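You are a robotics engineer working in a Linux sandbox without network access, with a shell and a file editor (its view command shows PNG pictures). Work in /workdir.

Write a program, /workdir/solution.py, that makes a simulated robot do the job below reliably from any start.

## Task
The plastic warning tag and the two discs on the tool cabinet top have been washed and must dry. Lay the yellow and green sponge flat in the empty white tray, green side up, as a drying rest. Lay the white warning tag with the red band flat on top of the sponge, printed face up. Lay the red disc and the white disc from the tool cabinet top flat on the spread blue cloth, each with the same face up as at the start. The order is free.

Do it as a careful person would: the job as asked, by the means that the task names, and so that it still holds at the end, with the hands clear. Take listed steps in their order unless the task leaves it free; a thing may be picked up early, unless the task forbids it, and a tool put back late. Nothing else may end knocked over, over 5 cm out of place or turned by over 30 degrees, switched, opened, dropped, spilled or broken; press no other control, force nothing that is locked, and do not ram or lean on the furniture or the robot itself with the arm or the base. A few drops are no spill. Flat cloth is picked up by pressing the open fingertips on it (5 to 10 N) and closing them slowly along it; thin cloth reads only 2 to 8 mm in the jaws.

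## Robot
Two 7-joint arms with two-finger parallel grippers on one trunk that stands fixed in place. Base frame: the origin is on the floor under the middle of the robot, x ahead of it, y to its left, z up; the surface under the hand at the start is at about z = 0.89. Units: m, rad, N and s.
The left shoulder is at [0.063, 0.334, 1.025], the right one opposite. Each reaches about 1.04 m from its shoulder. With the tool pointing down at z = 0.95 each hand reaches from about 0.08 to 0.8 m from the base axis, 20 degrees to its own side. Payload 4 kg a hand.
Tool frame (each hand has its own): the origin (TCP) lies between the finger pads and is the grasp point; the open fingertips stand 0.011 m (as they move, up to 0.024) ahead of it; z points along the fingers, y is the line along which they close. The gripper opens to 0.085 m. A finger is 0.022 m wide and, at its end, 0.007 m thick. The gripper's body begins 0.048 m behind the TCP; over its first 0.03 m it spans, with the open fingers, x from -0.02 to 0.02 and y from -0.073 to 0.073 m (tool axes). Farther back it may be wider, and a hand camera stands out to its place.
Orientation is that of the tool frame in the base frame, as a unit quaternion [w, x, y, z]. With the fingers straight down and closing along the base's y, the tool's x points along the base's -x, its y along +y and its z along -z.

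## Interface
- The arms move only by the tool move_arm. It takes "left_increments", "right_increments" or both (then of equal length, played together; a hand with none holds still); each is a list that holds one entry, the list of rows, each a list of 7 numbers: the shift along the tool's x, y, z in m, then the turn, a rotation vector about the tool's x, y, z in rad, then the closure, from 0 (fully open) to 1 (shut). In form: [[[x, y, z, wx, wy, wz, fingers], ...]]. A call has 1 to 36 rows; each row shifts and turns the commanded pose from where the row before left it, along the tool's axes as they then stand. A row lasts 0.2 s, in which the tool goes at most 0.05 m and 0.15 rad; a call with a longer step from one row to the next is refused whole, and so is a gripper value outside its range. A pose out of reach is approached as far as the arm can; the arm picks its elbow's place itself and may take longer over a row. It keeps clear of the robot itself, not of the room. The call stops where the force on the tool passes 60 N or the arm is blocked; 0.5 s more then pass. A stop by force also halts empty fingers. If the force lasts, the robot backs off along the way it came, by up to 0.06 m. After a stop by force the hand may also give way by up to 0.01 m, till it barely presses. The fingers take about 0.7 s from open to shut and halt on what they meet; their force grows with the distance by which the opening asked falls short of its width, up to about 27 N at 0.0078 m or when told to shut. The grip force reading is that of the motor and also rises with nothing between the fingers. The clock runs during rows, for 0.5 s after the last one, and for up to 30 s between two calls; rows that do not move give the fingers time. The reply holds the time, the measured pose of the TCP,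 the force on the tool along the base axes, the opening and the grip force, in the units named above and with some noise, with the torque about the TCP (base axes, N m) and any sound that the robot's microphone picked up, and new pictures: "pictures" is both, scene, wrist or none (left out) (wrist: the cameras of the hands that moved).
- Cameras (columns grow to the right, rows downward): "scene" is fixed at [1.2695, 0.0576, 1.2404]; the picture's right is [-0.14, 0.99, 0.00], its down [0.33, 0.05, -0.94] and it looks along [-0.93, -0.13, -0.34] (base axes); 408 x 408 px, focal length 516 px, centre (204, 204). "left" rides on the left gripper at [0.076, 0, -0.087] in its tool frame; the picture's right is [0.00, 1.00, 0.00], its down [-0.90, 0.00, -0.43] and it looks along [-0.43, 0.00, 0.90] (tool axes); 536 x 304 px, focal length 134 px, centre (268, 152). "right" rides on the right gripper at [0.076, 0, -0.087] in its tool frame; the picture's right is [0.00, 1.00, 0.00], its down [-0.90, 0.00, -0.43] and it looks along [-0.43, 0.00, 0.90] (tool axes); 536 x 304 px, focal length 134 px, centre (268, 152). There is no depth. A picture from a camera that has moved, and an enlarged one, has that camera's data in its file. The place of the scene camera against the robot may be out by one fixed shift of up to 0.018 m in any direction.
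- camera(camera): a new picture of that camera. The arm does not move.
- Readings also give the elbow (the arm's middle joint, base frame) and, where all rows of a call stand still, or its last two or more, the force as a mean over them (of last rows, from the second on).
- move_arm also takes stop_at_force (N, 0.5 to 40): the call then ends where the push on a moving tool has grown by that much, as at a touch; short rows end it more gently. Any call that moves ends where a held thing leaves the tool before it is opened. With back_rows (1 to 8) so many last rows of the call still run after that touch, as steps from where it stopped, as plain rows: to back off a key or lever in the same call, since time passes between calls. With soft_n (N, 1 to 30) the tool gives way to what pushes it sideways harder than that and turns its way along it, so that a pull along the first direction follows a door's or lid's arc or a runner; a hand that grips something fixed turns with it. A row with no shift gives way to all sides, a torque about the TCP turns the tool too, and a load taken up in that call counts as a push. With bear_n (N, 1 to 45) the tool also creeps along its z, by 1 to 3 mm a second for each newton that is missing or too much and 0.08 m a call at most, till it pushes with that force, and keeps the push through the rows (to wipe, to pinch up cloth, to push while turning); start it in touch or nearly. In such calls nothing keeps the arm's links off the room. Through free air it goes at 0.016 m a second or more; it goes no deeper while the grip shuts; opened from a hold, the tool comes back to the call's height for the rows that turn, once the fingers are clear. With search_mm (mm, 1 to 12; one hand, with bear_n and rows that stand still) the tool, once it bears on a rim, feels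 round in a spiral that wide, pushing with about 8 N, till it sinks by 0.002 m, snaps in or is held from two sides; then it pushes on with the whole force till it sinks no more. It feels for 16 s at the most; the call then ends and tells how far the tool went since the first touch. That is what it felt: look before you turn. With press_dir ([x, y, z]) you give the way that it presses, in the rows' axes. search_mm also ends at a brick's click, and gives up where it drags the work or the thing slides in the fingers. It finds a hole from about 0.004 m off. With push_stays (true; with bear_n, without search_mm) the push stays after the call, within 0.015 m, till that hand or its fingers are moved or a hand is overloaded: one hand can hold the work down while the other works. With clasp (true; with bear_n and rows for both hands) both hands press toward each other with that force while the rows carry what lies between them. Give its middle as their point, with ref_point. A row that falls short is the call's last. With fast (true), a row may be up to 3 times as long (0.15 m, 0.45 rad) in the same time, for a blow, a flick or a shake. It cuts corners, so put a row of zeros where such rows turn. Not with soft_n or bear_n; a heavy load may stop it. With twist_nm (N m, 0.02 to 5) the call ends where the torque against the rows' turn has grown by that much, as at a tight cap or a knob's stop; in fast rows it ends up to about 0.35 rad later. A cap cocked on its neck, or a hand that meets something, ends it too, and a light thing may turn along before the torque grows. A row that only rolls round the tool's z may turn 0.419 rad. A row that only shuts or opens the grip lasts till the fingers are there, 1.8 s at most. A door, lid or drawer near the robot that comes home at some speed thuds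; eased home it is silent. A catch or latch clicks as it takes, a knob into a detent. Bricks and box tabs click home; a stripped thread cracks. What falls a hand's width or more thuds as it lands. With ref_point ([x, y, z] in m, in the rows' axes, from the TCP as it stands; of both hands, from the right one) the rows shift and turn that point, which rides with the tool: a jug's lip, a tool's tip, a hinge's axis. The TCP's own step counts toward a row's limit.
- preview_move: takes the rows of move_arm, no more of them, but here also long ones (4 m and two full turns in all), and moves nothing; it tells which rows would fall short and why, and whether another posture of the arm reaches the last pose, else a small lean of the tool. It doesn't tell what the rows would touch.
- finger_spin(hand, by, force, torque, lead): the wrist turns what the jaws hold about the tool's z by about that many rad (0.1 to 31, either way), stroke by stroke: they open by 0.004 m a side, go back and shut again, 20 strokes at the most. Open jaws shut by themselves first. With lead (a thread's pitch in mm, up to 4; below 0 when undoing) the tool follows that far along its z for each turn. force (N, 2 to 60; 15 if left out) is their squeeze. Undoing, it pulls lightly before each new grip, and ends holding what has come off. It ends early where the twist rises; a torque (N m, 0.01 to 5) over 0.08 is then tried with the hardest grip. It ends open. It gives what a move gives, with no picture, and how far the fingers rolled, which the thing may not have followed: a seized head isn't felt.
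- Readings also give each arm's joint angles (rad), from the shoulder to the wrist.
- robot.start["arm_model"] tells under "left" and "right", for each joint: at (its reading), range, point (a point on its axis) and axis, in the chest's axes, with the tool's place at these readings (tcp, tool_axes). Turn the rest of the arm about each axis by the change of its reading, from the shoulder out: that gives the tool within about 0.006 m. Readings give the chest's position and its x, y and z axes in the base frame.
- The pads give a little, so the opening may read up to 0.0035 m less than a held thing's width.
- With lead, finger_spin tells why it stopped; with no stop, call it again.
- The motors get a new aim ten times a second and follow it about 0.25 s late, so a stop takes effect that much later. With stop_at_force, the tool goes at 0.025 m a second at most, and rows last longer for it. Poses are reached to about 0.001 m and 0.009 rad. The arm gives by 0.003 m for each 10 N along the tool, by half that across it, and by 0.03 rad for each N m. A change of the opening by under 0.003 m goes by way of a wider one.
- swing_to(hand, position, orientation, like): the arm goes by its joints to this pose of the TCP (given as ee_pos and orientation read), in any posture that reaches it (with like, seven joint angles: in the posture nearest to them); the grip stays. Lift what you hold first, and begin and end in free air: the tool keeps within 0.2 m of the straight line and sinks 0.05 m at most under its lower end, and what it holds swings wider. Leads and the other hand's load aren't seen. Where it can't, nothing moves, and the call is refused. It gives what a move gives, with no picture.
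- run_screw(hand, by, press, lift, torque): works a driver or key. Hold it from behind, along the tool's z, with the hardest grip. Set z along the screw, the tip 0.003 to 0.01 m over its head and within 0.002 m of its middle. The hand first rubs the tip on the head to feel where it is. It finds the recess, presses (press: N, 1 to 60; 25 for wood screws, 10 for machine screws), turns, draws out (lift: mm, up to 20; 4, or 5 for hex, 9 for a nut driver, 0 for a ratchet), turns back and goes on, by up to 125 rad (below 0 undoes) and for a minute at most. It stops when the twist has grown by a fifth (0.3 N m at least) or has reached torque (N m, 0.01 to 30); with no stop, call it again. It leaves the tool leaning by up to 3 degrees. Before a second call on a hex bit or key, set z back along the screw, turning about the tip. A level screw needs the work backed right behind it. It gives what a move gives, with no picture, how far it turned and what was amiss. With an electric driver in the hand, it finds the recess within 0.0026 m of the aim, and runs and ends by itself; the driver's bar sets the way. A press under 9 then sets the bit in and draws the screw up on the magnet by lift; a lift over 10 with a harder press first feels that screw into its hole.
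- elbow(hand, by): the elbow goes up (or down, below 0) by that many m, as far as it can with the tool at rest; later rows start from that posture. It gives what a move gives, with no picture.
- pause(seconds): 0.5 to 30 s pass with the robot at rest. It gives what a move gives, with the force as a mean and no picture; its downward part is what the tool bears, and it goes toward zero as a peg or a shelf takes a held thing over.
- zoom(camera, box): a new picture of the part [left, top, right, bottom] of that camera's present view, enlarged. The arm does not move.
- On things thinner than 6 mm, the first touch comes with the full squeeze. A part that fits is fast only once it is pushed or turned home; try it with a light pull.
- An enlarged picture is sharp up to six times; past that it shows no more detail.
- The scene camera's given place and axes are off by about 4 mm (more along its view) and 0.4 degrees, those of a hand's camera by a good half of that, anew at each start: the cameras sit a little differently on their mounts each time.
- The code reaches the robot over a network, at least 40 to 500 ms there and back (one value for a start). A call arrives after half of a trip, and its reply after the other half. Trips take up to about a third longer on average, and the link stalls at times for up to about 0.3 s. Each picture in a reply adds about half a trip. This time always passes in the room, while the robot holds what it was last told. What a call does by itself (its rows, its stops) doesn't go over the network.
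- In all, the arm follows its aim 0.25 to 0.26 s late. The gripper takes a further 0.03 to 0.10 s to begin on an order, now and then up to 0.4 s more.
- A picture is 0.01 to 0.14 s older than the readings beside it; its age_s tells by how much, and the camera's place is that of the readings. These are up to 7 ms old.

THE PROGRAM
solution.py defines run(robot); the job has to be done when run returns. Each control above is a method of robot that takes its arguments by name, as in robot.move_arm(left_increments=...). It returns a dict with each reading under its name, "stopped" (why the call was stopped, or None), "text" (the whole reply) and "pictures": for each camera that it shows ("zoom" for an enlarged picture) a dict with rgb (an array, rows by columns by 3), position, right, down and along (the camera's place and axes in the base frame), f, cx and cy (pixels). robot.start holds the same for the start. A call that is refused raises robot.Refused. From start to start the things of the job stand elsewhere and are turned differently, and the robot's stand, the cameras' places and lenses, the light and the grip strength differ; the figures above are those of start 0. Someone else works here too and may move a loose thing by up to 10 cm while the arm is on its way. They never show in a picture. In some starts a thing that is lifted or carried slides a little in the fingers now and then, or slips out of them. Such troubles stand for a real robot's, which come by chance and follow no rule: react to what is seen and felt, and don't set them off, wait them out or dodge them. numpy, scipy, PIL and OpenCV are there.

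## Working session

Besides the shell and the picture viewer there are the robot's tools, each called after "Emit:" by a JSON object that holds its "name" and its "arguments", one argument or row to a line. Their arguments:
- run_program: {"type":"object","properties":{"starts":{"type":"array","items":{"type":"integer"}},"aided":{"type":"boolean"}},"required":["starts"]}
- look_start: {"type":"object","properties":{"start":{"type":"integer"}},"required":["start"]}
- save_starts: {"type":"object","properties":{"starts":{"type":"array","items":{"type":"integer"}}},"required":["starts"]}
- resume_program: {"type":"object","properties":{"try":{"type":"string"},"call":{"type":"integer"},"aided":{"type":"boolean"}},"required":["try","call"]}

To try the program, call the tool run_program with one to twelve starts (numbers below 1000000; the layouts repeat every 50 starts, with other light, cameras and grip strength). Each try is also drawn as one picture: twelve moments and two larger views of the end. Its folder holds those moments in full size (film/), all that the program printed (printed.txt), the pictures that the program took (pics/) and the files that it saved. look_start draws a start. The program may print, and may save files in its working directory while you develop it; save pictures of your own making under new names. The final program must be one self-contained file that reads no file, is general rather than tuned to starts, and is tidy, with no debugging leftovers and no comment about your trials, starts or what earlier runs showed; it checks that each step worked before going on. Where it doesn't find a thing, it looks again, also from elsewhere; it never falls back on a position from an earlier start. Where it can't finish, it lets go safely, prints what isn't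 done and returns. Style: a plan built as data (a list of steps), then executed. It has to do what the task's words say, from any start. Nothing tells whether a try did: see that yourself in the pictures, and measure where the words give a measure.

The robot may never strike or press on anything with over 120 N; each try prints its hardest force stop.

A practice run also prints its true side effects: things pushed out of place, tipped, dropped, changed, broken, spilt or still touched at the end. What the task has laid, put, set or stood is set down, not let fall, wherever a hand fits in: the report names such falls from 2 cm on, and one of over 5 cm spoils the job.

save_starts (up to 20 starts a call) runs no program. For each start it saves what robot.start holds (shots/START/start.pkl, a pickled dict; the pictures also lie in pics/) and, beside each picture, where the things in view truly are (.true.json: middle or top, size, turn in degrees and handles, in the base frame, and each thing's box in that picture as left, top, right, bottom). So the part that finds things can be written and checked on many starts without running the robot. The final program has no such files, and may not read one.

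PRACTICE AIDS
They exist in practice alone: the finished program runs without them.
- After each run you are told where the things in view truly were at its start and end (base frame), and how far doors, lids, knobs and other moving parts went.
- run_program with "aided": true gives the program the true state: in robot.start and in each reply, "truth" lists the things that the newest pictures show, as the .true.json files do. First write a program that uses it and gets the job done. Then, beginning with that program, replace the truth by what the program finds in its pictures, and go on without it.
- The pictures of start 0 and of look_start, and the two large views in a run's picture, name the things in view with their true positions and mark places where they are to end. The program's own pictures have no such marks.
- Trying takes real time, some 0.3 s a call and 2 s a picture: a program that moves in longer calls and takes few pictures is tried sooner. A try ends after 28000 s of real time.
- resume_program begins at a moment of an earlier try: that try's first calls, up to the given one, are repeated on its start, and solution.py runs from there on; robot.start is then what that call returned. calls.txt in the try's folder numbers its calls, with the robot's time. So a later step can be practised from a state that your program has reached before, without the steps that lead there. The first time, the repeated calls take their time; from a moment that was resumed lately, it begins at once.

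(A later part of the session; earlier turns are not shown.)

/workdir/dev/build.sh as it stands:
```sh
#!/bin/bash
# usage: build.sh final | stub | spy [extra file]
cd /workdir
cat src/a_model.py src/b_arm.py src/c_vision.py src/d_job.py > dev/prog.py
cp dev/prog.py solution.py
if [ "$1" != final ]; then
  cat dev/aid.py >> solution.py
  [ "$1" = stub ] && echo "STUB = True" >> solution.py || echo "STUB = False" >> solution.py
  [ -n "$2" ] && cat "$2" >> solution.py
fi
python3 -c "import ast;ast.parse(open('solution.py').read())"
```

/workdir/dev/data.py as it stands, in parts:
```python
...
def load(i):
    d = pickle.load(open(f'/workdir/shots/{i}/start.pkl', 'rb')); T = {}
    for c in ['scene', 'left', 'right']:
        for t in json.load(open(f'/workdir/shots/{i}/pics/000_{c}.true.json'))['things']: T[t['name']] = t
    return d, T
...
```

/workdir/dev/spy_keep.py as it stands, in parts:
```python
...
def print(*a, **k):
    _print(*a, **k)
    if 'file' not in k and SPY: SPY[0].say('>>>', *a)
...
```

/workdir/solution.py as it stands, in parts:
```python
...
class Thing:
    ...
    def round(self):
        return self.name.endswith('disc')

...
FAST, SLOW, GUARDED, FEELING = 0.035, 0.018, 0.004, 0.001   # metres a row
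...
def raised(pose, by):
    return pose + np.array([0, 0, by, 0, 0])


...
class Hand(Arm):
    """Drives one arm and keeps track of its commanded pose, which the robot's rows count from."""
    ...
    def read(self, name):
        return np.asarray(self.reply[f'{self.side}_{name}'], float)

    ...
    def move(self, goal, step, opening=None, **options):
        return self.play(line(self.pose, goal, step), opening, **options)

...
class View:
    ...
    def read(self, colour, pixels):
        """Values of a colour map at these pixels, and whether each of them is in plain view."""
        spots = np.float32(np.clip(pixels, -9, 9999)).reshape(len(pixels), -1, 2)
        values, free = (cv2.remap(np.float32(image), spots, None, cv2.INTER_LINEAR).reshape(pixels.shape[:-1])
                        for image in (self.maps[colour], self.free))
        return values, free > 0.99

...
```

Emit:
{"name": "run_program", "arguments": {
  "starts": [5001,5002,5004,5005,5006,5007,5008,5010,5012,5013,5015,5016]
}}

```text
start 5001: the program ran to its end; ended at 191 s after 105 calls; force stops 0; side effects: none; picture: runs/041_start5001/film.png
truly, at the start (base frame, m): sponge middle [0.463, 0.068, 0.906]; white stock tray top [0.378, -0.171, 0.893], turned 86.0 degrees; warning tag middle [0.683, 0.122, 0.891], turned 26.0 degrees; red disc middle [0.588, -0.034, 0.892], turned -28.0 degrees; microfibre cloth middle [0.624, -0.268, 0.893]; white disc middle [0.653, 0.038, 0.892], turned -86.0 degrees; spray bottle trigger middle [0.369, 0.219, 1.07], turned to -0.0 degrees (shut 0.0, open 20.0); spray bottle middle [0.38, 0.19, 1.002], turned -70.0 degrees; stock tray middle [0.378, -0.171, 0.905], turned 86.0 degrees
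truly, at the end (base frame, m): sponge middle [0.375, -0.174, 0.91]; white stock tray top [0.378, -0.17, 0.893], turned 86.0 degrees; warning tag middle [0.377, -0.175, 0.927], turned 86.0 degrees; red disc middle [0.62, -0.273, 0.898], turned -28.0 degrees; microfibre cloth middle [0.624, -0.268, 0.893]; white disc middle [0.658, -0.198, 0.898], turned -88.0 degrees; spray bottle trigger middle [0.369, 0.219, 1.07], turned to -0.0 degrees (shut 0.0, open 20.0); spray bottle middle [0.38, 0.19, 1.002], turned -70.0 degrees; stock tray middle [0.378, -0.17, 0.905], turned 86.0 degrees; top tool cabinet drawer middle [0.653, -0.08, 0.776], slid to 0.0 (shut 0.0, open 0.415)
truly, parts that move: spray bottle trigger turns from 0 (shut) to 20 (open) degrees: -0 at the start, -0 to -0 on the way, -0 at the end; top tool cabinet drawer slides from 0 (shut) to 415 (open) mm: 0 at the start, 0 to 0 on the way, 0 at the end; second tool cabinet drawer slides from 0 (shut) to 415 (open) mm: 0 at the start, 0 to 0 on the way, 0 at the end; third tool cabinet drawer slides from 0 (shut) to 415 (open) mm: 0 at the start, 0 to 0 on the way, 0 at the end; emergency stop button slides from 0 (shut) to 8 (open) mm: 0 at the start, 0 to 0 on the way, 0 at the end; main switch turns from 0 (shut) to 90 (open) degrees: 90 at the start, 90 to 90 on the way, 90 at the end
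done: the red disc flat on the cloth
done: the white disc flat on the cloth
done: the sponge flat in the tray, green side up
done: the tag flat on the sponge, printed face up

start 5002: the program ran to its end; ended at 246 s after 109 calls; force stops 0; side effects: none; picture: runs/041_start5002/film.png
truly, at the start (base frame, m): sponge middle [0.511, 0.233, 0.906]; white stock tray top [0.378, -0.074, 0.893], turned -90.0 degrees; warning tag middle [0.614, 0.28, 0.891], turned 16.0 degrees; red disc middle [0.623, 0.113, 0.892], turned 173.0 degrees; microfibre cloth middle [0.623, -0.168, 0.893]; white disc middle [0.708, 0.084, 0.892], turned -22.0 degrees; spray bottle trigger middle [0.37, 0.319, 1.07], turned to -0.0 degrees (shut 0.0, open 20.0); spray bottle middle [0.38, 0.29, 1.002], turned -70.0 degrees; stock tray middle [0.378, -0.074, 0.905], turned -90.0 degrees
truly, at the end (base frame, m): sponge middle [0.379, -0.073, 0.91]; white stock tray top [0.378, -0.074, 0.893], turned -90.0 degrees; warning tag middle [0.377, -0.073, 0.927], turned 90.0 degrees; red disc middle [0.621, -0.172, 0.898], turned 171.0 degrees; microfibre cloth middle [0.624, -0.168, 0.893]; white disc middle [0.625, -0.096, 0.898], turned -55.0 degrees; spray bottle trigger middle [0.37, 0.319, 1.07], turned to -0.0 degrees (shut 0.0, open 20.0); spray bottle middle [0.38, 0.29, 1.002], turned -70.0 degrees; stock tray middle [0.378, -0.074, 0.905], turned -90.0 degrees
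truly, parts that move: spray bottle trigger turns from 0 (shut) to 20 (open) degrees: -0 at the start, -0 to -0 on the way, -0 at the end; top tool cabinet drawer slides from 0 (shut) to 415 (open) mm: 0 at the start, 0 to 0 on the way, 0 at the end; second tool cabinet drawer slides from 0 (shut) to 415 (open) mm: 0 at the start, 0 to 0 on the way, 0 at the end; emergency stop button slides from 0 (shut) to 8 (open) mm: 0 at the start, 0 to 0 on the way, 0 at the end; main switch turns from 0 (shut) to 90 (open) degrees: 90 at the start, 90 to 90 on the way, 90 at the end; count zero button slides from 0 (shut) to 4 (open) mm: -0 at the start, -0 to -0 on the way, -0 at the end; lamp switch turns from 0 (shut) to 90 (open) degrees: 0 at the start, 0 to 0 on the way, 0 at the end; reset button slides from 0 (shut) to 4 (open) mm: -0 at the start, -0 to -0 on the way, -0 at the end
done: the red disc flat on the cloth
done: the white disc flat on the cloth
done: the sponge flat in the tray, green side up
done: the tag flat on the sponge, printed face up

start 5004: the program ran to its end; ended at 191 s after 105 calls; force stops 0; side effects: none; picture: runs/041_start5004/film.png
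truly, at the start (base frame, m): sponge middle [0.594, 0.192, 0.906]; white stock tray top [0.411, 0.019, 0.893], turned 88.0 degrees; warning tag middle [0.718, 0.186, 0.891], turned -74.0 degrees; red disc middle [0.568, 0.025, 0.892], turned 100.0 degrees; microfibre cloth middle [0.623, -0.218, 0.893]; white disc middle [0.651, 0.058, 0.892], turned 121.0 degrees; stock tray middle [0.411, 0.019, 0.905], turned 88.0 degrees; spray bottle trigger middle [0.37, 0.269, 1.07], turned to -0.0 degrees (shut 0.0, open 20.0); spray bottle middle [0.38, 0.24, 1.002], turned -70.0 degrees
truly, at the end (base frame, m): sponge middle [0.411, 0.017, 0.91]; white stock tray top [0.411, 0.019, 0.893], turned 88.0 degrees; warning tag middle [0.41, 0.018, 0.927], turned -92.0 degrees; red disc middle [0.656, -0.224, 0.898], turned 98.0 degrees; microfibre cloth middle [0.623, -0.219, 0.893]; white disc middle [0.661, -0.14, 0.898], turned 121.0 degrees; spray bottle middle [0.38, 0.24, 1.002], turned -70.0 degrees; stock tray middle [0.411, 0.019, 0.905], turned 88.0 degrees
truly, parts that move: spray bottle trigger turns from 0 (shut) to 20 (open) degrees: -0 at the start, -0 to -0 on the way, -0 at the end; top tool cabinet drawer slides from 0 (shut) to 415 (open) mm: 0 at the start, 0 to 0 on the way, 0 at the end; emergency stop button slides from 0 (shut) to 8 (open) mm: 0 at the start, 0 to 0 on the way, 0 at the end; main switch turns from 0 (shut) to 90 (open) degrees: 90 at the start, 90 to 90 on the way, 90 at the end
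done: the red disc flat on the cloth
done: the white disc flat on the cloth
done: the sponge flat in the tray, green side up
done: the tag flat on the sponge, printed face up

start 5005: the program ran to its end; ended at 235 s after 118 calls; force stops 0; side effects: none; picture: runs/041_start5005/film.png
truly, at the start (base frame, m): sponge middle [0.588, 0.244, 0.906]; white stock tray top [0.41, 0.02, 0.893], turned 90.0 degrees; warning tag middle [0.73, 0.287, 0.891], turned 22.0 degrees; red disc middle [0.68, 0.061, 0.892], turned 36.0 degrees; microfibre cloth middle [0.624, -0.168, 0.893]; white disc middle [0.752, 0.071, 0.892], turned -34.0 degrees; spray bottle trigger middle [0.369, 0.319, 1.07], turned to -0.0 degrees (shut 0.0, open 20.0); spray bottle middle [0.38, 0.29, 1.002], turned -70.0 degrees; stock tray middle [0.41, 0.02, 0.905], turned 90.0 degrees; top tool cabinet drawer middle [0.653, 0.02, 0.776], slid to 0.0 (shut 0.0, open 0.415)
truly, at the end (base frame, m): sponge middle [0.411, 0.021, 0.91]; white stock tray top [0.41, 0.021, 0.893], turned 90.0 degrees; warning tag middle [0.41, 0.022, 0.927], turned 90.0 degrees; red disc middle [0.66, -0.168, 0.898], turned 33.0 degrees; microfibre cloth middle [0.624, -0.168, 0.893]; white disc middle [0.661, -0.099, 0.898], turned -66.0 degrees; spray bottle trigger middle [0.369, 0.319, 1.07], turned to -0.0 degrees (shut 0.0, open 20.0); spray bottle middle [0.38, 0.29, 1.002], turned -70.0 degrees; stock tray middle [0.41, 0.021, 0.905], turned 90.0 degrees
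truly, parts that move: spray bottle trigger turns from 0 (shut) to 20 (open) degrees: -0 at the start, -0 to -0 on the way, -0 at the end; top tool cabinet drawer slides from 0 (shut) to 415 (open) mm: 0 at the start, 0 to 0 on the way, 0 at the end; emergency stop button slides from 0 (shut) to 8 (open) mm: 0 at the start, 0 to 0 on the way, 0 at the end; second tool cabinet drawer slides from 0 (shut) to 415 (open) mm: 0 at the start, 0 to 0 on the way, 0 at the end; parts scale tare button slides from 0 (shut) to 2 (open) mm: -0 at the start, -0 to -0 on the way, -0 at the end; main switch turns from 0 (shut) to 90 (open) degrees: 90 at the start, 90 to 90 on the way, 90 at the end; lamp switch turns from 0 (shut) to 90 (open) degrees: 0 at the start, 0 to 0 on the way, 0 at the end
setback: the tag is not where it was
done: the red disc flat on the cloth
done: the white disc flat on the cloth
done: the sponge flat in the tray, green side up
done: the tag flat on the sponge, printed face up

start 5006: the program ran to its end; ended at 242 s after 107 calls; force stops 0; side effects: none; picture: runs/041_start5006/film.png
truly, at the start (base frame, m): sponge middle [0.635, 0.284, 0.906]; white stock tray top [0.396, -0.169, 0.893], turned -85.0 degrees; warning tag middle [0.688, 0.138, 0.891], turned -52.0 degrees; red disc middle [0.541, 0.059, 0.892], turned -4.0 degrees; microfibre cloth middle [0.624, -0.218, 0.893]; white disc middle [0.688, 0.015, 0.892], turned 68.0 degrees; stock tray middle [0.396, -0.169, 0.905], turned -85.0 degrees; spray bottle trigger middle [0.369, 0.269, 1.07], turned to -0.0 degrees (shut 0.0, open 20.0); spray bottle middle [0.38, 0.24, 1.002], turned -70.0 degrees
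truly, at the end (base frame, m): sponge middle [0.397, -0.168, 0.91]; white stock tray top [0.396, -0.169, 0.893], turned -85.0 degrees; warning tag middle [0.396, -0.168, 0.927], turned -85.0 degrees; red disc middle [0.656, -0.214, 0.898], turned -3.0 degrees; microfibre cloth middle [0.624, -0.218, 0.893]; white disc middle [0.662, -0.142, 0.898], turned 69.0 degrees; spray bottle trigger middle [0.369, 0.269, 1.07], turned to -0.0 degrees (shut 0.0, open 20.0); spray bottle middle [0.38, 0.24, 1.002], turned -70.0 degrees; stock tray middle [0.396, -0.169, 0.905], turned -85.0 degrees
truly, parts that move: spray bottle trigger turns from 0 (shut) to 20 (open) degrees: -0 at the start, -0 to -0 on the way, -0 at the end; top tool cabinet drawer slides from 0 (shut) to 415 (open) mm: 0 at the start, 0 to 0 on the way, 0 at the end; second tool cabinet drawer slides from 0 (shut) to 415 (open) mm: 0 at the start, 0 to 0 on the way, 0 at the end; third tool cabinet drawer slides from 0 (shut) to 415 (open) mm: 0 at the start, 0 to 0 on the way, 0 at the end; emergency stop button slides from 0 (shut) to 8 (open) mm: 0 at the start, 0 to 0 on the way, 0 at the end; main switch turns from 0 (shut) to 90 (open) degrees: 90 at the start, 90 to 90 on the way, 90 at the end
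done: the red disc flat on the cloth
done: the white disc flat on the cloth
done: the sponge flat in the tray, green side up
done: the tag flat on the sponge, printed face up

start 5007: the program ran to its end; ended at 247 s after 125 calls; force stops 0; side effects: none; picture: runs/041_start5007/film.png
truly, at the start (base frame, m): sponge middle [0.607, 0.236, 0.906]; white stock tray top [0.39, -0.092, 0.893], turned -89.0 degrees; warning tag middle [0.731, 0.176, 0.891], turned -8.0 degrees; red disc middle [0.536, -0.083, 0.892], turned 35.0 degrees; microfibre cloth middle [0.623, -0.268, 0.893]; white disc middle [0.6, -0.07, 0.892], turned -86.0 degrees; stock tray middle [0.39, -0.092, 0.905], turned -89.0 degrees; spray bottle trigger middle [0.37, 0.219, 1.07], turned to -0.0 degrees (shut 0.0, open 20.0); spray bottle middle [0.38, 0.19, 1.002], turned -70.0 degrees
truly, at the end (base frame, m): sponge middle [0.391, -0.092, 0.91]; white stock tray top [0.39, -0.092, 0.893], turned -89.0 degrees; warning tag middle [0.389, -0.091, 0.927], turned 90.0 degrees; red disc middle [0.658, -0.269, 0.898], turned 33.0 degrees; microfibre cloth middle [0.624, -0.268, 0.893]; white disc middle [0.658, -0.2, 0.898], turned -88.0 degrees; spray bottle trigger middle [0.37, 0.219, 1.07], turned to -0.0 degrees (shut 0.0, open 20.0); spray bottle middle [0.38, 0.19, 1.002], turned -70.0 degrees; stock tray middle [0.39, -0.092, 0.905], turned -89.0 degrees; top tool cabinet drawer middle [0.653, -0.08, 0.776], slid to 0.0 (shut 0.0, open 0.415)
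truly, parts that move: spray bottle trigger turns from 0 (shut) to 20 (open) degrees: -0 at the start, -0 to -0 on the way, -0 at the end; top tool cabinet drawer slides from 0 (shut) to 415 (open) mm: 0 at the start, 0 to 0 on the way, 0 at the end; second tool cabinet drawer slides from 0 (shut) to 415 (open) mm: 0 at the start, 0 to 0 on the way, 0 at the end; emergency stop button slides from 0 (shut) to 8 (open) mm: 0 at the start, 0 to 0 on the way, 0 at the end; main switch turns from 0 (shut) to 90 (open) degrees: 90 at the start, 90 to 90 on the way, 90 at the end
setback: the left hand stopped in row 14 (left hand): the held thing left the tool; the commanded pose is now the measured one
done: the red disc flat on the cloth
done: the white disc flat on the cloth
done: the sponge flat in the tray, green side up
done: the tag flat on the sponge, printed face up

start 5008: the program ran to its end; ended at 248 s after 145 calls; force stops 0; side effects: none; picture: runs/041_start5008/film.png
truly, at the start (base frame, m): sponge middle [0.518, 0.284, 0.907]; white stock tray top [0.41, -0.03, 0.893], turned 90.0 degrees; warning tag middle [0.696, 0.096, 0.891], turned 90.0 degrees; red disc middle [0.6, 0.045, 0.892], turned 159.0 degrees; microfibre cloth middle [0.624, -0.218, 0.893]; white disc middle [0.756, -0.046, 0.892], turned 94.0 degrees; spray bottle trigger middle [0.369, 0.269, 1.07], turned to -0.0 degrees (shut 0.0, open 20.0); spray bottle middle [0.38, 0.24, 1.002], turned -70.0 degrees; stock tray middle [0.41, -0.03, 0.905], turned 90.0 degrees; top tool cabinet drawer middle [0.653, -0.03, 0.776], slid to 0.0 (shut 0.0, open 0.415)
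truly, at the end (base frame, m): sponge middle [0.367, -0.023, 0.91]; white stock tray top [0.366, -0.021, 0.893], turned 90.0 degrees; warning tag middle [0.367, -0.024, 0.927], turned 89.0 degrees; red disc middle [0.666, -0.221, 0.898], turned 157.0 degrees; microfibre cloth middle [0.624, -0.218, 0.893]; white disc middle [0.662, -0.152, 0.898], turned 94.0 degrees; spray bottle trigger middle [0.369, 0.269, 1.07], turned to -0.0 degrees (shut 0.0, open 20.0); spray bottle middle [0.38, 0.24, 1.002], turned -70.0 degrees; stock tray middle [0.366, -0.021, 0.905], turned 90.0 degrees
truly, parts that move: spray bottle trigger turns from 0 (shut) to 20 (open) degrees: -0 at the start, -0 to -0 on the way, -0 at the end; top tool cabinet drawer slides from 0 (shut) to 415 (open) mm: 0 at the start, 0 to 0 on the way, 0 at the end; emergency stop button slides from 0 (shut) to 8 (open) mm: 0 at the start, 0 to 0 on the way, 0 at the end; main switch turns from 0 (shut) to 90 (open) degrees: 90 at the start, 90 to 90 on the way, 90 at the end; count zero button slides from 0 (shut) to 4 (open) mm: -0 at the start, -0 to -0 on the way, -0 at the end
setback: the left hand stopped in row 9 (left hand): the held thing left the tool; the commanded pose is now the measured one
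setback: the left hand stopped in row 12 (left hand): the held thing left the tool; the commanded pose is now the measured one
done: the red disc flat on the cloth
done: the white disc flat on the cloth
done: the sponge flat in the tray, green side up
done: the tag flat on the sponge, printed face up

start 5010: the program ran to its end; ended at 234 s after 126 calls; force stops 0; side effects: none; picture: runs/041_start5010/film.png
truly, at the start (base frame, m): sponge middle [0.733, 0.191, 0.906]; white stock tray top [0.418, -0.207, 0.893], turned 91.0 degrees; warning tag middle [0.693, 0.051, 0.891], turned -11.0 degrees; red disc middle [0.592, -0.044, 0.892], turned 14.0 degrees; microfibre cloth middle [0.674, -0.268, 0.893]; white disc middle [0.712, -0.098, 0.892], turned 78.0 degrees; stock tray middle [0.418, -0.207, 0.905], turned 91.0 degrees; spray bottle trigger middle [0.419, 0.219, 1.07], turned to -0.0 degrees (shut 0.0, open 20.0); spray bottle middle [0.43, 0.19, 1.002], turned -70.0 degrees
truly, at the end (base frame, m): sponge middle [0.413, -0.205, 0.91]; white stock tray top [0.417, -0.207, 0.893], turned 91.0 degrees; warning tag middle [0.421, -0.204, 0.927], turned 90.0 degrees; red disc middle [0.671, -0.268, 0.898], turned 14.0 degrees; microfibre cloth middle [0.673, -0.267, 0.893]; white disc middle [0.679, -0.198, 0.898], turned 75.0 degrees; spray bottle trigger middle [0.419, 0.219, 1.07], turned to -0.0 degrees (shut 0.0, open 20.0); spray bottle middle [0.43, 0.19, 1.002], turned -70.0 degrees; stock tray middle [0.417, -0.207, 0.905], turned 91.0 degrees
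truly, parts that move: spray bottle trigger turns from 0 (shut) to 20 (open) degrees: -0 at the start, -0 to -0 on the way, -0 at the end; top tool cabinet drawer slides from 0 (shut) to 415 (open) mm: 0 at the start, 0 to 0 on the way, 0 at the end; second tool cabinet drawer slides from 0 (shut) to 415 (open) mm: 0 at the start, 0 to 0 on the way, 0 at the end; third tool cabinet drawer slides from 0 (shut) to 415 (open) mm: 0 at the start, 0 to 0 on the way, 0 at the end
setback: the left hand stopped in row 21 (left hand): the held thing left the tool; the commanded pose is now the measured one
done: the red disc flat on the cloth
done: the white disc flat on the cloth
done: the sponge flat in the tray, green side up
done: the tag flat on the sponge, printed face up

start 5012: the program ran to its end; ended at 193 s after 110 calls; force stops 0; side effects: none; picture: runs/041_start5012/film.png
truly, at the start (base frame, m): sponge middle [0.549, 0.174, 0.906]; white stock tray top [0.401, -0.012, 0.893], turned 93.0 degrees; warning tag middle [0.661, 0.05, 0.891], turned -115.0 degrees; red disc middle [0.526, -0.005, 0.892], turned -150.0 degrees; microfibre cloth middle [0.623, -0.268, 0.893]; white disc middle [0.693, -0.032, 0.892], turned 174.0 degrees; spray bottle trigger middle [0.37, 0.219, 1.07], turned to -0.0 degrees (shut 0.0, open 20.0); spray bottle middle [0.38, 0.19, 1.002], turned -70.0 degrees; stock tray middle [0.401, -0.012, 0.905], turned 93.0 degrees; top tool cabinet drawer middle [0.653, -0.08, 0.776], slid to 0.0 (shut 0.0, open 0.415)
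truly, at the end (base frame, m): sponge middle [0.401, -0.012, 0.91]; white stock tray top [0.401, -0.012, 0.893], turned 93.0 degrees; warning tag middle [0.4, -0.01, 0.927], turned -87.0 degrees; red disc middle [0.621, -0.303, 0.898], turned -152.0 degrees; microfibre cloth middle [0.624, -0.269, 0.893]; white disc middle [0.693, -0.271, 0.898], turned 172.0 degrees; spray bottle trigger middle [0.37, 0.219, 1.07], turned to -0.0 degrees (shut 0.0, open 20.0); spray bottle middle [0.38, 0.19, 1.002], turned -70.0 degrees; stock tray middle [0.401, -0.012, 0.905], turned 93.0 degrees; top tool cabinet drawer middle [0.653, -0.08, 0.776], slid to 0.0 (shut 0.0, open 0.415)
truly, parts that move: spray bottle trigger turns from 0 (shut) to 20 (open) degrees: -0 at the start, -0 to -0 on the way, -0 at the end; top tool cabinet drawer slides from 0 (shut) to 415 (open) mm: 0 at the start, 0 to 0 on the way, 0 at the end; parts scale tare button slides from 0 (shut) to 2 (open) mm: -0 at the start, -0 to -0 on the way, -0 at the end; main switch turns from 0 (shut) to 90 (open) degrees: 90 at the start, 90 to 90 on the way, 90 at the end
done: the red disc flat on the cloth
done: the white disc flat on the cloth
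done: the sponge flat in the tray, green side up
done: the tag flat on the sponge, printed face up

start 5013: the program ran to its end; ended at 218 s after 111 calls; force stops 0; side effects: none; picture: runs/041_start5013/film.png
truly, at the start (base frame, m): sponge middle [0.598, 0.256, 0.906]; white stock tray top [0.41, -0.03, 0.893], turned 90.0 degrees; warning tag middle [0.707, -0.032, 0.891], turned 95.0 degrees; red disc middle [0.584, 0.02, 0.892], turned -59.0 degrees; microfibre cloth middle [0.623, -0.218, 0.893]; white disc middle [0.72, 0.077, 0.892], turned 106.0 degrees; spray bottle trigger middle [0.37, 0.269, 1.07], turned to -0.0 degrees (shut 0.0, open 20.0); spray bottle middle [0.38, 0.24, 1.002], turned -70.0 degrees; stock tray middle [0.41, -0.03, 0.905], turned 90.0 degrees
truly, at the end (base frame, m): sponge middle [0.409, -0.029, 0.91]; white stock tray top [0.41, -0.03, 0.893], turned 90.0 degrees; warning tag middle [0.414, -0.026, 0.927], turned 89.0 degrees; red disc middle [0.656, -0.213, 0.898], turned -62.0 degrees; microfibre cloth middle [0.623, -0.219, 0.893]; white disc middle [0.662, -0.149, 0.898], turned 44.0 degrees; spray bottle middle [0.38, 0.24, 1.002], turned -70.0 degrees; stock tray middle [0.41, -0.03, 0.905], turned 90.0 degrees
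truly, parts that move: spray bottle trigger turns from 0 (shut) to 20 (open) degrees: -0 at the start, -0 to -0 on the way, -0 at the end; top tool cabinet drawer slides from 0 (shut) to 415 (open) mm: 0 at the start, 0 to 0 on the way, 0 at the end
done: the red disc flat on the cloth
done: the white disc flat on the cloth
done: the sponge flat in the tray, green side up
done: the tag flat on the sponge, printed face up

start 5015: the program ran to its end; ended at 202 s after 104 calls; force stops 0; side effects: none; picture: runs/041_start5015/film.png
truly, at the start (base frame, m): sponge middle [0.622, 0.258, 0.906]; white stock tray top [0.41, -0.03, 0.893], turned 90.0 degrees; warning tag middle [0.615, 0.085, 0.891], turned -108.0 degrees; red disc middle [0.592, -0.037, 0.892], turned -108.0 degrees; microfibre cloth middle [0.624, -0.218, 0.893]; white disc middle [0.7, -0.039, 0.892], turned 129.0 degrees; stock tray middle [0.41, -0.03, 0.905], turned 90.0 degrees; spray bottle trigger middle [0.369, 0.269, 1.07], turned to -0.0 degrees (shut 0.0, open 20.0); spray bottle middle [0.38, 0.24, 1.002], turned -70.0 degrees; top tool cabinet drawer middle [0.653, -0.03, 0.776], slid to 0.0 (shut 0.0, open 0.415)
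truly, at the end (base frame, m): sponge middle [0.411, -0.031, 0.91]; white stock tray top [0.41, -0.03, 0.893], turned 90.0 degrees; warning tag middle [0.412, -0.032, 0.927], turned -90.0 degrees; red disc middle [0.659, -0.221, 0.898], turned -111.0 degrees; microfibre cloth middle [0.624, -0.218, 0.893]; white disc middle [0.663, -0.149, 0.898], turned 126.0 degrees; spray bottle trigger middle [0.369, 0.269, 1.07], turned to -0.0 degrees (shut 0.0, open 20.0); spray bottle middle [0.38, 0.24, 1.002], turned -70.0 degrees; stock tray middle [0.41, -0.03, 0.905], turned 90.0 degrees
truly, parts that move: spray bottle trigger turns from 0 (shut) to 20 (open) degrees: -0 at the start, -0 to -0 on the way, -0 at the end; top tool cabinet drawer slides from 0 (shut) to 415 (open) mm: 0 at the start, 0 to 0 on the way, 0 at the end; second tool cabinet drawer slides from 0 (shut) to 415 (open) mm: 0 at the start, 0 to 0 on the way, 0 at the end; main switch turns from 0 (shut) to 90 (open) degrees: 90 at the start, 90 to 90 on the way, 90 at the end
done: the red disc flat on the cloth
done: the white disc flat on the cloth
done: the sponge flat in the tray, green side up
done: the tag flat on the sponge, printed face up

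start 5016: the program ran to its end; ended at 188 s after 113 calls; force stops 0; side effects: none; picture: runs/041_start5016/film.png
truly, at the start (base frame, m): sponge middle [0.504, 0.178, 0.906]; white stock tray top [0.372, -0.081, 0.893], turned -87.0 degrees; warning tag middle [0.703, 0.033, 0.891], turned -86.0 degrees; red disc middle [0.528, -0.058, 0.892], turned 36.0 degrees; microfibre cloth middle [0.624, -0.268, 0.893]; white disc middle [0.714, -0.055, 0.892], turned 9.0 degrees; spray bottle trigger middle [0.369, 0.219, 1.07], turned to -0.0 degrees (shut 0.0, open 20.0); spray bottle middle [0.38, 0.19, 1.002], turned -70.0 degrees; stock tray middle [0.372, -0.081, 0.905], turned -87.0 degrees
truly, at the end (base frame, m): sponge middle [0.376, -0.08, 0.91]; white stock tray top [0.372, -0.081, 0.893], turned -87.0 degrees; warning tag middle [0.376, -0.082, 0.927], turned -88.0 degrees; red disc middle [0.626, -0.268, 0.898], turned 34.0 degrees; microfibre cloth middle [0.624, -0.268, 0.893]; white disc middle [0.625, -0.191, 0.898], turned 11.0 degrees; spray bottle trigger middle [0.369, 0.219, 1.07], turned to -0.0 degrees (shut 0.0, open 20.0); spray bottle middle [0.38, 0.19, 1.002], turned -70.0 degrees; stock tray middle [0.372, -0.081, 0.905], turned -87.0 degrees; top tool cabinet drawer middle [0.653, -0.08, 0.776], slid to 0.0 (shut 0.0, open 0.415)
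truly, parts that move: spray bottle trigger turns from 0 (shut) to 20 (open) degrees: -0 at the start, -0 to -0 on the way, -0 at the end; top tool cabinet drawer slides from 0 (shut) to 415 (open) mm: 0 at the start, 0 to 0 on the way, 0 at the end
done: the red disc flat on the cloth
done: the white disc flat on the cloth
done: the sponge flat in the tray, green side up
done: the tag flat on the sponge, printed face up
```

View /workdir/runs/041_start5008/film.png

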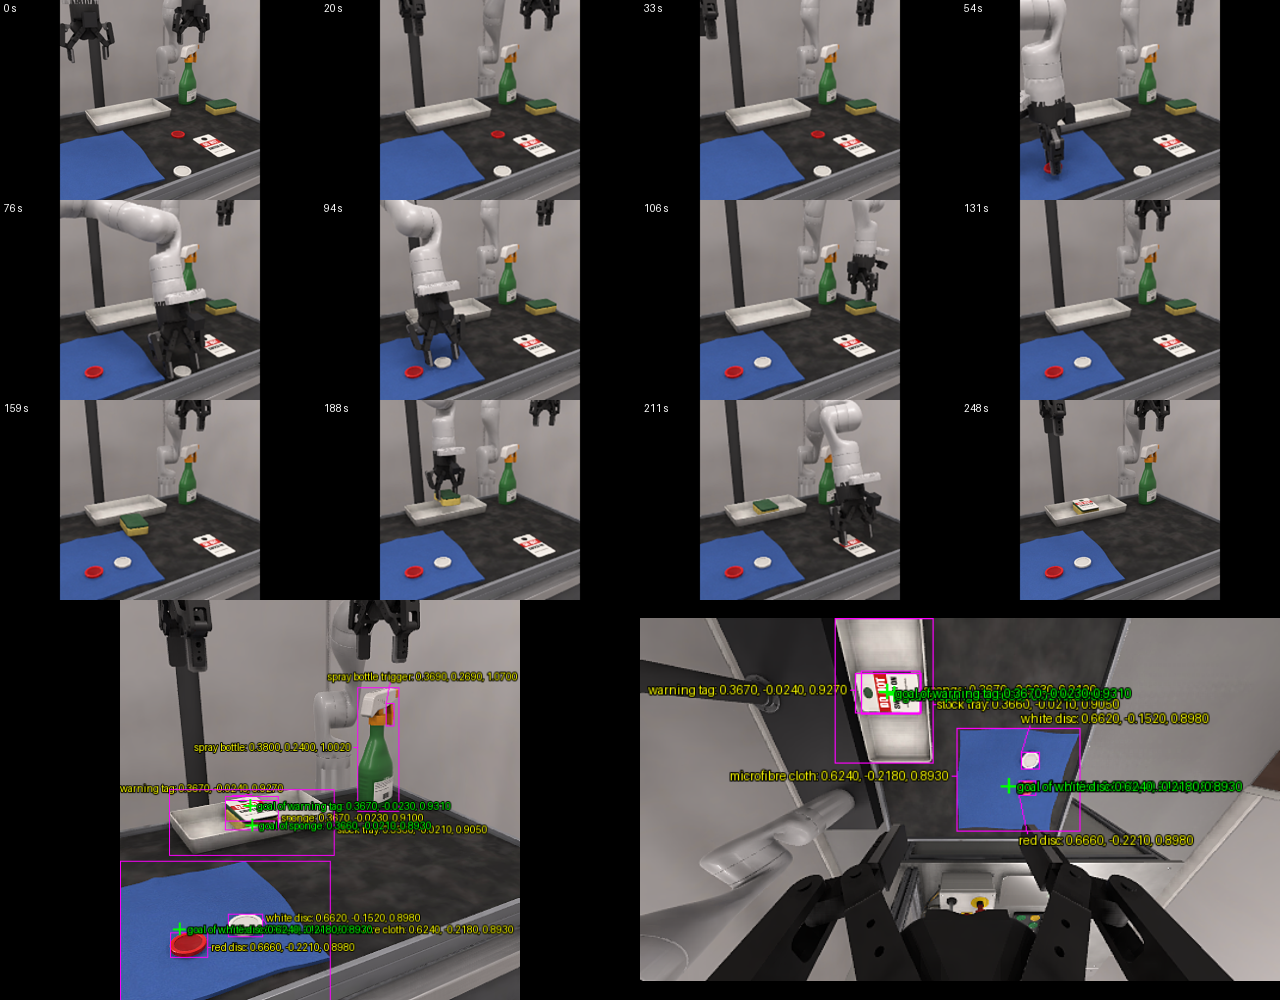

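```bash
cd /workdir; grep -c . runs/041_start5008/calls.txt; awk '{printf "%s:%s:%s ", $1,$2,substr($4,1,1)}' runs/041_start5008/calls.txt; echo; ls runs/041_start5008/pics/*.png | xargs -n1 basename | tr '\n' ' '
```

```text
145
1:1.2:m 2:2.6:m 3:3.8:m 4:5.4:m 5:8.7:m 6:11.9:m 7:12.0:c 8:12.1:c 9:20.2:m 10:25.6:m 11:25.7:c 12:25.9:c 13:32.5:m 14:35.6:m 15:35.6:c 16:39.2:m 17:39.3:c 18:40.4:m 19:44.6:m 20:45.6:m 21:46.8:m 22:48.0:m 23:49.4:m 24:53.6:m 25:53.6:c 26:55.3:m 27:56.1:m 28:56.9:m 29:59.6:m 30:60.6:m 31:61.9:m 32:63.3:m 33:63.4:c 34:67.5:m 35:67.6:c 36:70.8:m 37:70.9:c 38:71.9:m 39:76.2:m 40:77.2:m 41:78.4:m 42:79.6:m 43:80.9:m 44:83.3:m 45:83.4:c 46:84.9:m 47:86.2:m 48:86.3:c 49:87.9:m 50:88.7:m 51:89.5:m 52:92.0:m 53:93.0:m 54:94.4:m 55:95.8:m 56:95.9:c 57:100.0:m 58:102.4:m 59:102.5:c 60:104.7:m 61:104.8:c 62:105.8:m 63:108.2:m 64:109.8:m 65:111.0:m 66:112.5:m 67:115.1:m 68:116.3:m 69:117.5:m 70:121.9:m 71:125.3:m 72:125.4:c 73:125.5:c 74:131.3:m 75:133.7:m 76:133.8:c 77:136.0:m 78:136.1:c 79:137.0:m 80:139.4:m 81:141.0:m 82:142.2:m 83:143.7:m 84:148.7:m 85:148.7:c 86:150.1:m 87:153.5:m 88:155.1:m 89:156.1:m 90:159.3:m 91:162.8:m 92:162.8:c 93:162.9:c 94:168.9:m 95:172.3:m 96:172.4:c 97:174.5:m 98:174.6:c 99:175.5:m 100:177.9:m 101:179.5:m 102:180.7:m 103:182.3:m 104:183.6:m 105:183.7:c 106:185.3:m 107:188.4:m 108:188.5:c 109:189.9:m 110:190.9:m 111:193.1:m 112:196.3:m 113:197.3:m 114:198.7:m 115:200.1:m 116:200.1:c 117:204.0:m 118:207.8:m 119:207.8:c 120:211.1:m 121:211.2:c 122:212.2:m 123:216.1:m 124:217.1:m 125:218.8:m 126:219.9:m 127:221.3:m 128:224.9:m 129:225.0:c 130:225.5:c 131:227.3:m 132:230.5:m 133:230.6:c 134:232.0:m 135:233.0:m 136:234.0:m 137:237.0:m 138:238.0:m 139:239.4:m 140:240.8:m 141:240.8:c 142:244.6:m 143:247.8:m 144:247.8:c 145:248.0:c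 
000_left.png 000_right.png 000_scene.png 009_left.png 010_right.png 015_left.png 016_right.png 020_right.png 023_right.png 033_right.png 042_right.png 045_right.png 047_right.png 057_right.png 060_right.png 070_right.png 074_left.png 076_left.png 090_left.png 091_right.png 095_left.png 097_left.png 106_left.png 114_left.png 115_right.png 119_right.png 121_right.png 129_right.png 133_right.png 142_right.png 145_left.png 148_left.png 157_right.png 158_left.png 161_left.png 170_left.png 173_left.png 174_right.png 
```

```bash
cd /workdir; cat runs/041_start5008/pics/106_left.json | head -c 600; echo; python3 - <<'E'
import json,cv2,numpy as np
d='runs/041_start5008/pics/'; ims=[]
for n in ('090_left','097_left','106_left','114_left'):
    c=json.load(open(d+n+'.json')); im=cv2.imread(d+n+'.png'); im=cv2.resize(im,None,fx=1.2,fy=1.2)
    A=np.array([c['right'],c['down'],c['along']])
    for (x,y),col in (((.41,-.03),(0,255,255)),((.366,-.021),(255,0,255))):
        P=np.array([[x+a*.07,y+b*.13,.92] for a,b in ((1,1),(1,-1),(-1,-1),(-1,1))]); q=(P-c['position'])@A.T
        if (q[:,2]>.01).all(): cv2.polylines(im,[np.int32(1.2*(c['f']*q[:,:2]/q[:,2:]+[c['cx'],c['cy']]))],True,col,1)
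    cv2.putText(im,n,(5,20),0,.6,(0,255,0),2); ims.append(im)
cv2.imwrite('dev/v5008.png',np.vstack([np.hstack(ims[:2]),np.hstack(ims[2:])]))
E
```

```text
{"position": [0.4767, -0.0304, 1.0258], "right": [0.012, 0.9999, 0.0044], "down": [0.898, -0.0127, 0.4397], "along": [0.4397, -0.0013, -0.8981], "f": 133.8, "cx": 268.0, "cy": 152.0, "age_s": 0.123}
```

View /workdir/dev/v5008.png

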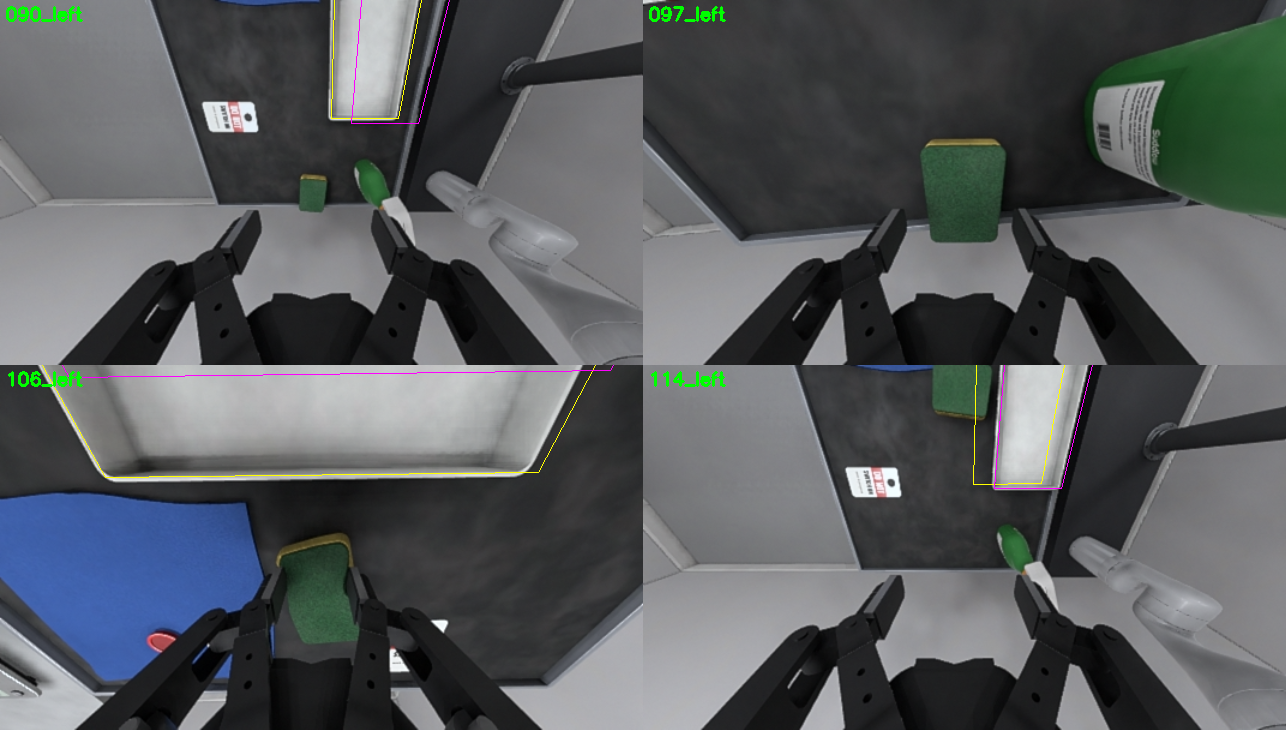

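```bash
cd /workdir; cat > dev/show.py <<'E'

def run(robot):
    print([robot.start[k] for k in ('t','left_ee_pos','left_orientation','left_opening','left_gripper_force')])
    t = {x['name']: x for x in robot.camera(camera='scene')['truth']}
    for n in ('stock tray', 'sponge'): print(t.get(n))
    robot.zoom(camera='scene', box=[80,190,230,300])
    robot.camera(camera='left')
E
dev/build.sh final; cat dev/show.py >> solution.py
```

```text
(no output)
```

Emit:
{"name": "resume_program", "arguments": {
  "try": "041_start5008",
  "call": 86,
  "aided": true
}}

```text
start 5008: the program ran to its end; ended at 149 s after 3 calls; force stops 0; side effects: none; picture: runs/042_start5008/film.png
truly, at the start (base frame, m): sponge middle [0.518, 0.284, 0.907]; white stock tray top [0.41, -0.03, 0.893], turned 90.0 degrees; warning tag middle [0.696, 0.096, 0.891], turned 90.0 degrees; red disc middle [0.6, 0.045, 0.892], turned 159.0 degrees; microfibre cloth middle [0.624, -0.218, 0.893]; white disc middle [0.756, -0.046, 0.892], turned 94.0 degrees; spray bottle trigger middle [0.369, 0.269, 1.07], turned to -0.0 degrees (shut 0.0, open 20.0); spray bottle middle [0.38, 0.24, 1.002], turned -70.0 degrees; stock tray middle [0.41, -0.03, 0.905], turned 90.0 degrees; top tool cabinet drawer middle [0.653, -0.03, 0.776], slid to 0.0 (shut 0.0, open 0.415)
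truly, at the end (base frame, m): sponge middle [0.519, 0.284, 0.907]; white stock tray top [0.41, -0.03, 0.893], turned 90.0 degrees; warning tag middle [0.696, 0.096, 0.891], turned 90.0 degrees; red disc middle [0.666, -0.222, 0.898], turned 157.0 degrees; microfibre cloth middle [0.624, -0.218, 0.893]; white disc middle [0.662, -0.152, 0.898], turned 94.0 degrees; top tool cabinet drawer middle [0.653, -0.03, 0.776], slid to 0.0 (shut 0.0, open 0.415); stock tray middle [0.41, -0.03, 0.905], turned 90.0 degrees; spray bottle middle [0.38, 0.24, 1.002], turned -70.0 degrees; spray bottle trigger middle [0.369, 0.269, 1.07], turned to -0.0 degrees (shut 0.0, open 20.0); main switch middle [0.522, -0.695, 0.946], turned to 90.0 degrees (shut 0.0, open 90.0)
truly, parts that move: spray bottle trigger turns from 0 (shut) to 20 (open) degrees: -0 at the start, -0 to -0 on the way, -0 at the end; top tool cabinet drawer slides from 0 (shut) to 415 (open) mm: 0 at the start, 0 to 0 on the way, 0 at the end; emergency stop button slides from 0 (shut) to 8 (open) mm: 0 at the start, 0 to 0 on the way, 0 at the end; main switch turns from 0 (shut) to 90 (open) degrees: 90 at the start, 90 to 90 on the way, 90 at the end; count zero button slides from 0 (shut) to 4 (open) mm: -0 at the start, -0 to -0 on the way, -0 at the end
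[148.9, [0.5864, 0.0274, 0.9422], [0.007, -0.105, 0.994, 0.004], 0.0476, 0.2]
{'name': 'stock tray', 'centre': [0.41, -0.03, 0.905], 'size': [0.26, 0.14, 0.03], 'yaw': 90.0, 'tilt': 0, 'foot_top_z': [0.89, 0.92]}
{'name': 'sponge', 'centre': [0.519, 0.284, 0.907], 'corners': [[0.487, 0.241, 0.919], [0.547, 0.237, 0.894], [0.552, 0.327, 0.908], [0.492, 0.331, 0.896]], 'top_z': 0.923}
```

```bash
cd /workdir; cat > dev/show.py <<'E'

def run(robot):
    h = Hand(robot, 'left'); h.opening = 0.048
    def show(w):
        t = {x['name']: x for x in robot.camera(camera='scene')['truth']}
        print(w, h.read('ee_pos'), h.read('opening'), h.read('gripper_force'), h.read('force'), t['sponge'])
        robot.zoom(camera='scene', box=[270,170,390,260])
    show('lifted')
    robot.camera(camera='left')
    for k in range(3):
        try: h.move(h.pose + [0.007, -0.02, 0, 0, 0], SLOW)
        except Setback as s: print(s)
        show(k)
E
dev/build.sh final; cat dev/show.py >> solution.py
```

```text
(no output)
```

Emit:
{"name": "resume_program", "arguments": {
  "try": "041_start5008",
  "call": 66,
  "aided": true
}}

```text
start 5008: the program ran to its end; ended at 116 s after 12 calls; force stops 0; side effects: sponge is still touched; picture: runs/043_start5008/film.png
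truly, at the start (base frame, m): sponge middle [0.518, 0.284, 0.907]; white stock tray top [0.41, -0.03, 0.893], turned 90.0 degrees; warning tag middle [0.696, 0.096, 0.891], turned 90.0 degrees; red disc middle [0.6, 0.045, 0.892], turned 159.0 degrees; microfibre cloth middle [0.624, -0.218, 0.893]; white disc middle [0.756, -0.046, 0.892], turned 94.0 degrees; spray bottle trigger middle [0.369, 0.269, 1.07], turned to -0.0 degrees (shut 0.0, open 20.0); spray bottle middle [0.38, 0.24, 1.002], turned -70.0 degrees; stock tray middle [0.41, -0.03, 0.905], turned 90.0 degrees; top tool cabinet drawer middle [0.653, -0.03, 0.776], slid to 0.0 (shut 0.0, open 0.415)
truly, at the end (base frame, m): sponge middle [0.53, 0.284, 0.907]; white stock tray top [0.41, -0.03, 0.893], turned 90.0 degrees; warning tag middle [0.696, 0.096, 0.891], turned 90.0 degrees; red disc middle [0.666, -0.222, 0.898], turned 157.0 degrees; microfibre cloth middle [0.624, -0.218, 0.893]; white disc middle [0.662, -0.152, 0.898], turned 94.0 degrees; spray bottle middle [0.38, 0.24, 1.002], turned -70.0 degrees; spray bottle trigger middle [0.369, 0.269, 1.07], turned to -0.0 degrees (shut 0.0, open 20.0); stock tray middle [0.41, -0.03, 0.905], turned 90.0 degrees; top tool cabinet drawer middle [0.653, -0.03, 0.776], slid to 0.0 (shut 0.0, open 0.415); main switch middle [0.522, -0.695, 0.946], turned to 90.0 degrees (shut 0.0, open 90.0)
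truly, parts that move: spray bottle trigger turns from 0 (shut) to 20 (open) degrees: -0 at the start, -0 to -0 on the way, -0 at the end; top tool cabinet drawer slides from 0 (shut) to 415 (open) mm: 0 at the start, 0 to 0 on the way, 0 at the end; emergency stop button slides from 0 (shut) to 8 (open) mm: 0 at the start, 0 to 0 on the way, 0 at the end; main switch turns from 0 (shut) to 90 (open) degrees: 90 at the start, 90 to 90 on the way, 90 at the end; count zero button slides from 0 (shut) to 4 (open) mm: -0 at the start, -0 to -0 on the way, -0 at the end
lifted [0.515  0.2858 0.9389] 0.0498 4.0 [ 0.2  1.  -2.3] {'name': 'sponge', 'centre': [0.516, 0.286, 0.917], 'corners': [[0.478, 0.246, 0.911], [0.539, 0.237, 0.909], [0.551, 0.328, 0.923], [0.493, 0.336, 0.919]], 'top_z': 0.938}
0 [0.5213 0.2688 0.9382] 0.0497 2.8 [ 0.   7.4 -3.5] {'name': 'sponge', 'centre': [0.521, 0.279, 0.912], 'corners': [[0.487, 0.235, 0.904], [0.548, 0.231, 0.901], [0.553, 0.325, 0.921], [0.493, 0.331, 0.897]], 'top_z': 0.933}
1 [0.5277 0.249  0.939 ] 0.0492 1.6 [-2.   7.6 -1. ] {'name': 'sponge', 'centre': [0.526, 0.278, 0.908], 'corners': [[0.493, 0.331, 0.898], [0.496, 0.232, 0.895], [0.554, 0.229, 0.907], [0.554, 0.326, 0.908]], 'top_z': 0.927}
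the left hand stopped in row 2 (left hand): the held thing left the tool; the commanded pose is now the measured one
2 [0.5344 0.2241 0.9399] 0.0484 0.4 [-0.3  0.4  0.6] {'name': 'sponge', 'centre': [0.53, 0.284, 0.907], 'corners': [[0.493, 0.331, 0.898], [0.509, 0.234, 0.893], [0.567, 0.245, 0.919], [0.553, 0.331, 0.92]], 'top_z': 0.924}
```

```bash
cd /workdir; cat > dev/show.py <<'E'

def run(robot):
    h = Hand(robot, 'left'); h.opening = 0.048
    def show(w):
        t = {x['name']: x for x in robot.camera(camera='scene')['truth']}
        print(w, h.read('ee_pos'), h.read('opening'), h.read('gripper_force'), robot.pause(seconds=.5)['left_force'], *list(t['sponge'].values())[1:])
        robot.zoom(camera='scene', box=[270,150,390,240])
    show('lifted')
    for k in range(5):
        try: h.move(raised(h.pose, 0.006), GUARDED)
        except Setback as s: print(s)
        show(k)
    robot.camera(camera='left')
E
dev/build.sh final; cat dev/show.py >> solution.py; ls runs | grep -E "start([0-9]*[05])?8$"; python3 - <<'E'
import json,glob,numpy as np,os
seen={}
for d in glob.glob('/workdir/shots/*'):
    n=int(os.path.basename(d))%50
    if n in seen: continue
    T={}
    for f in glob.glob(d+'/**/*.true.json',recursive=True):
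        j=json.load(open(f))
        for t in (j if isinstance(j,list) else j.get('things',j.get('truth'))): T[t['name']]=t
    if 'spray bottle' not in T or 'sponge' not in T: continue
    b=np.array(T['spray bottle']['centre']); c=b[:2]+([.16,-.27] if b[0]<.6 else [-.16,.27])
    k=np.array(T['sponge']['corners'])[:,:2]
    seen[n]=(round(1e3*(np.array([.25,.36])-np.abs(k-c)).min()),T['sponge']['centre'][2])
print(len(seen),sorted((v,k) for k,v in seen.items())[:10])
E
```

```text
011_start8
012_start8
018_start258
024_start258
041_start5008
042_start5008
043_start5008
39 [((-3, 0.907), 8), ((9, 0.906), 27), ((10, 0.906), 7), ((10, 0.906), 21), ((13, 0.906), 6), ((15, 0.906), 18), ((15, 0.906), 23), ((15, 0.906), 29), ((18, 0.906), 15), ((21, 0.906), 30)]
```

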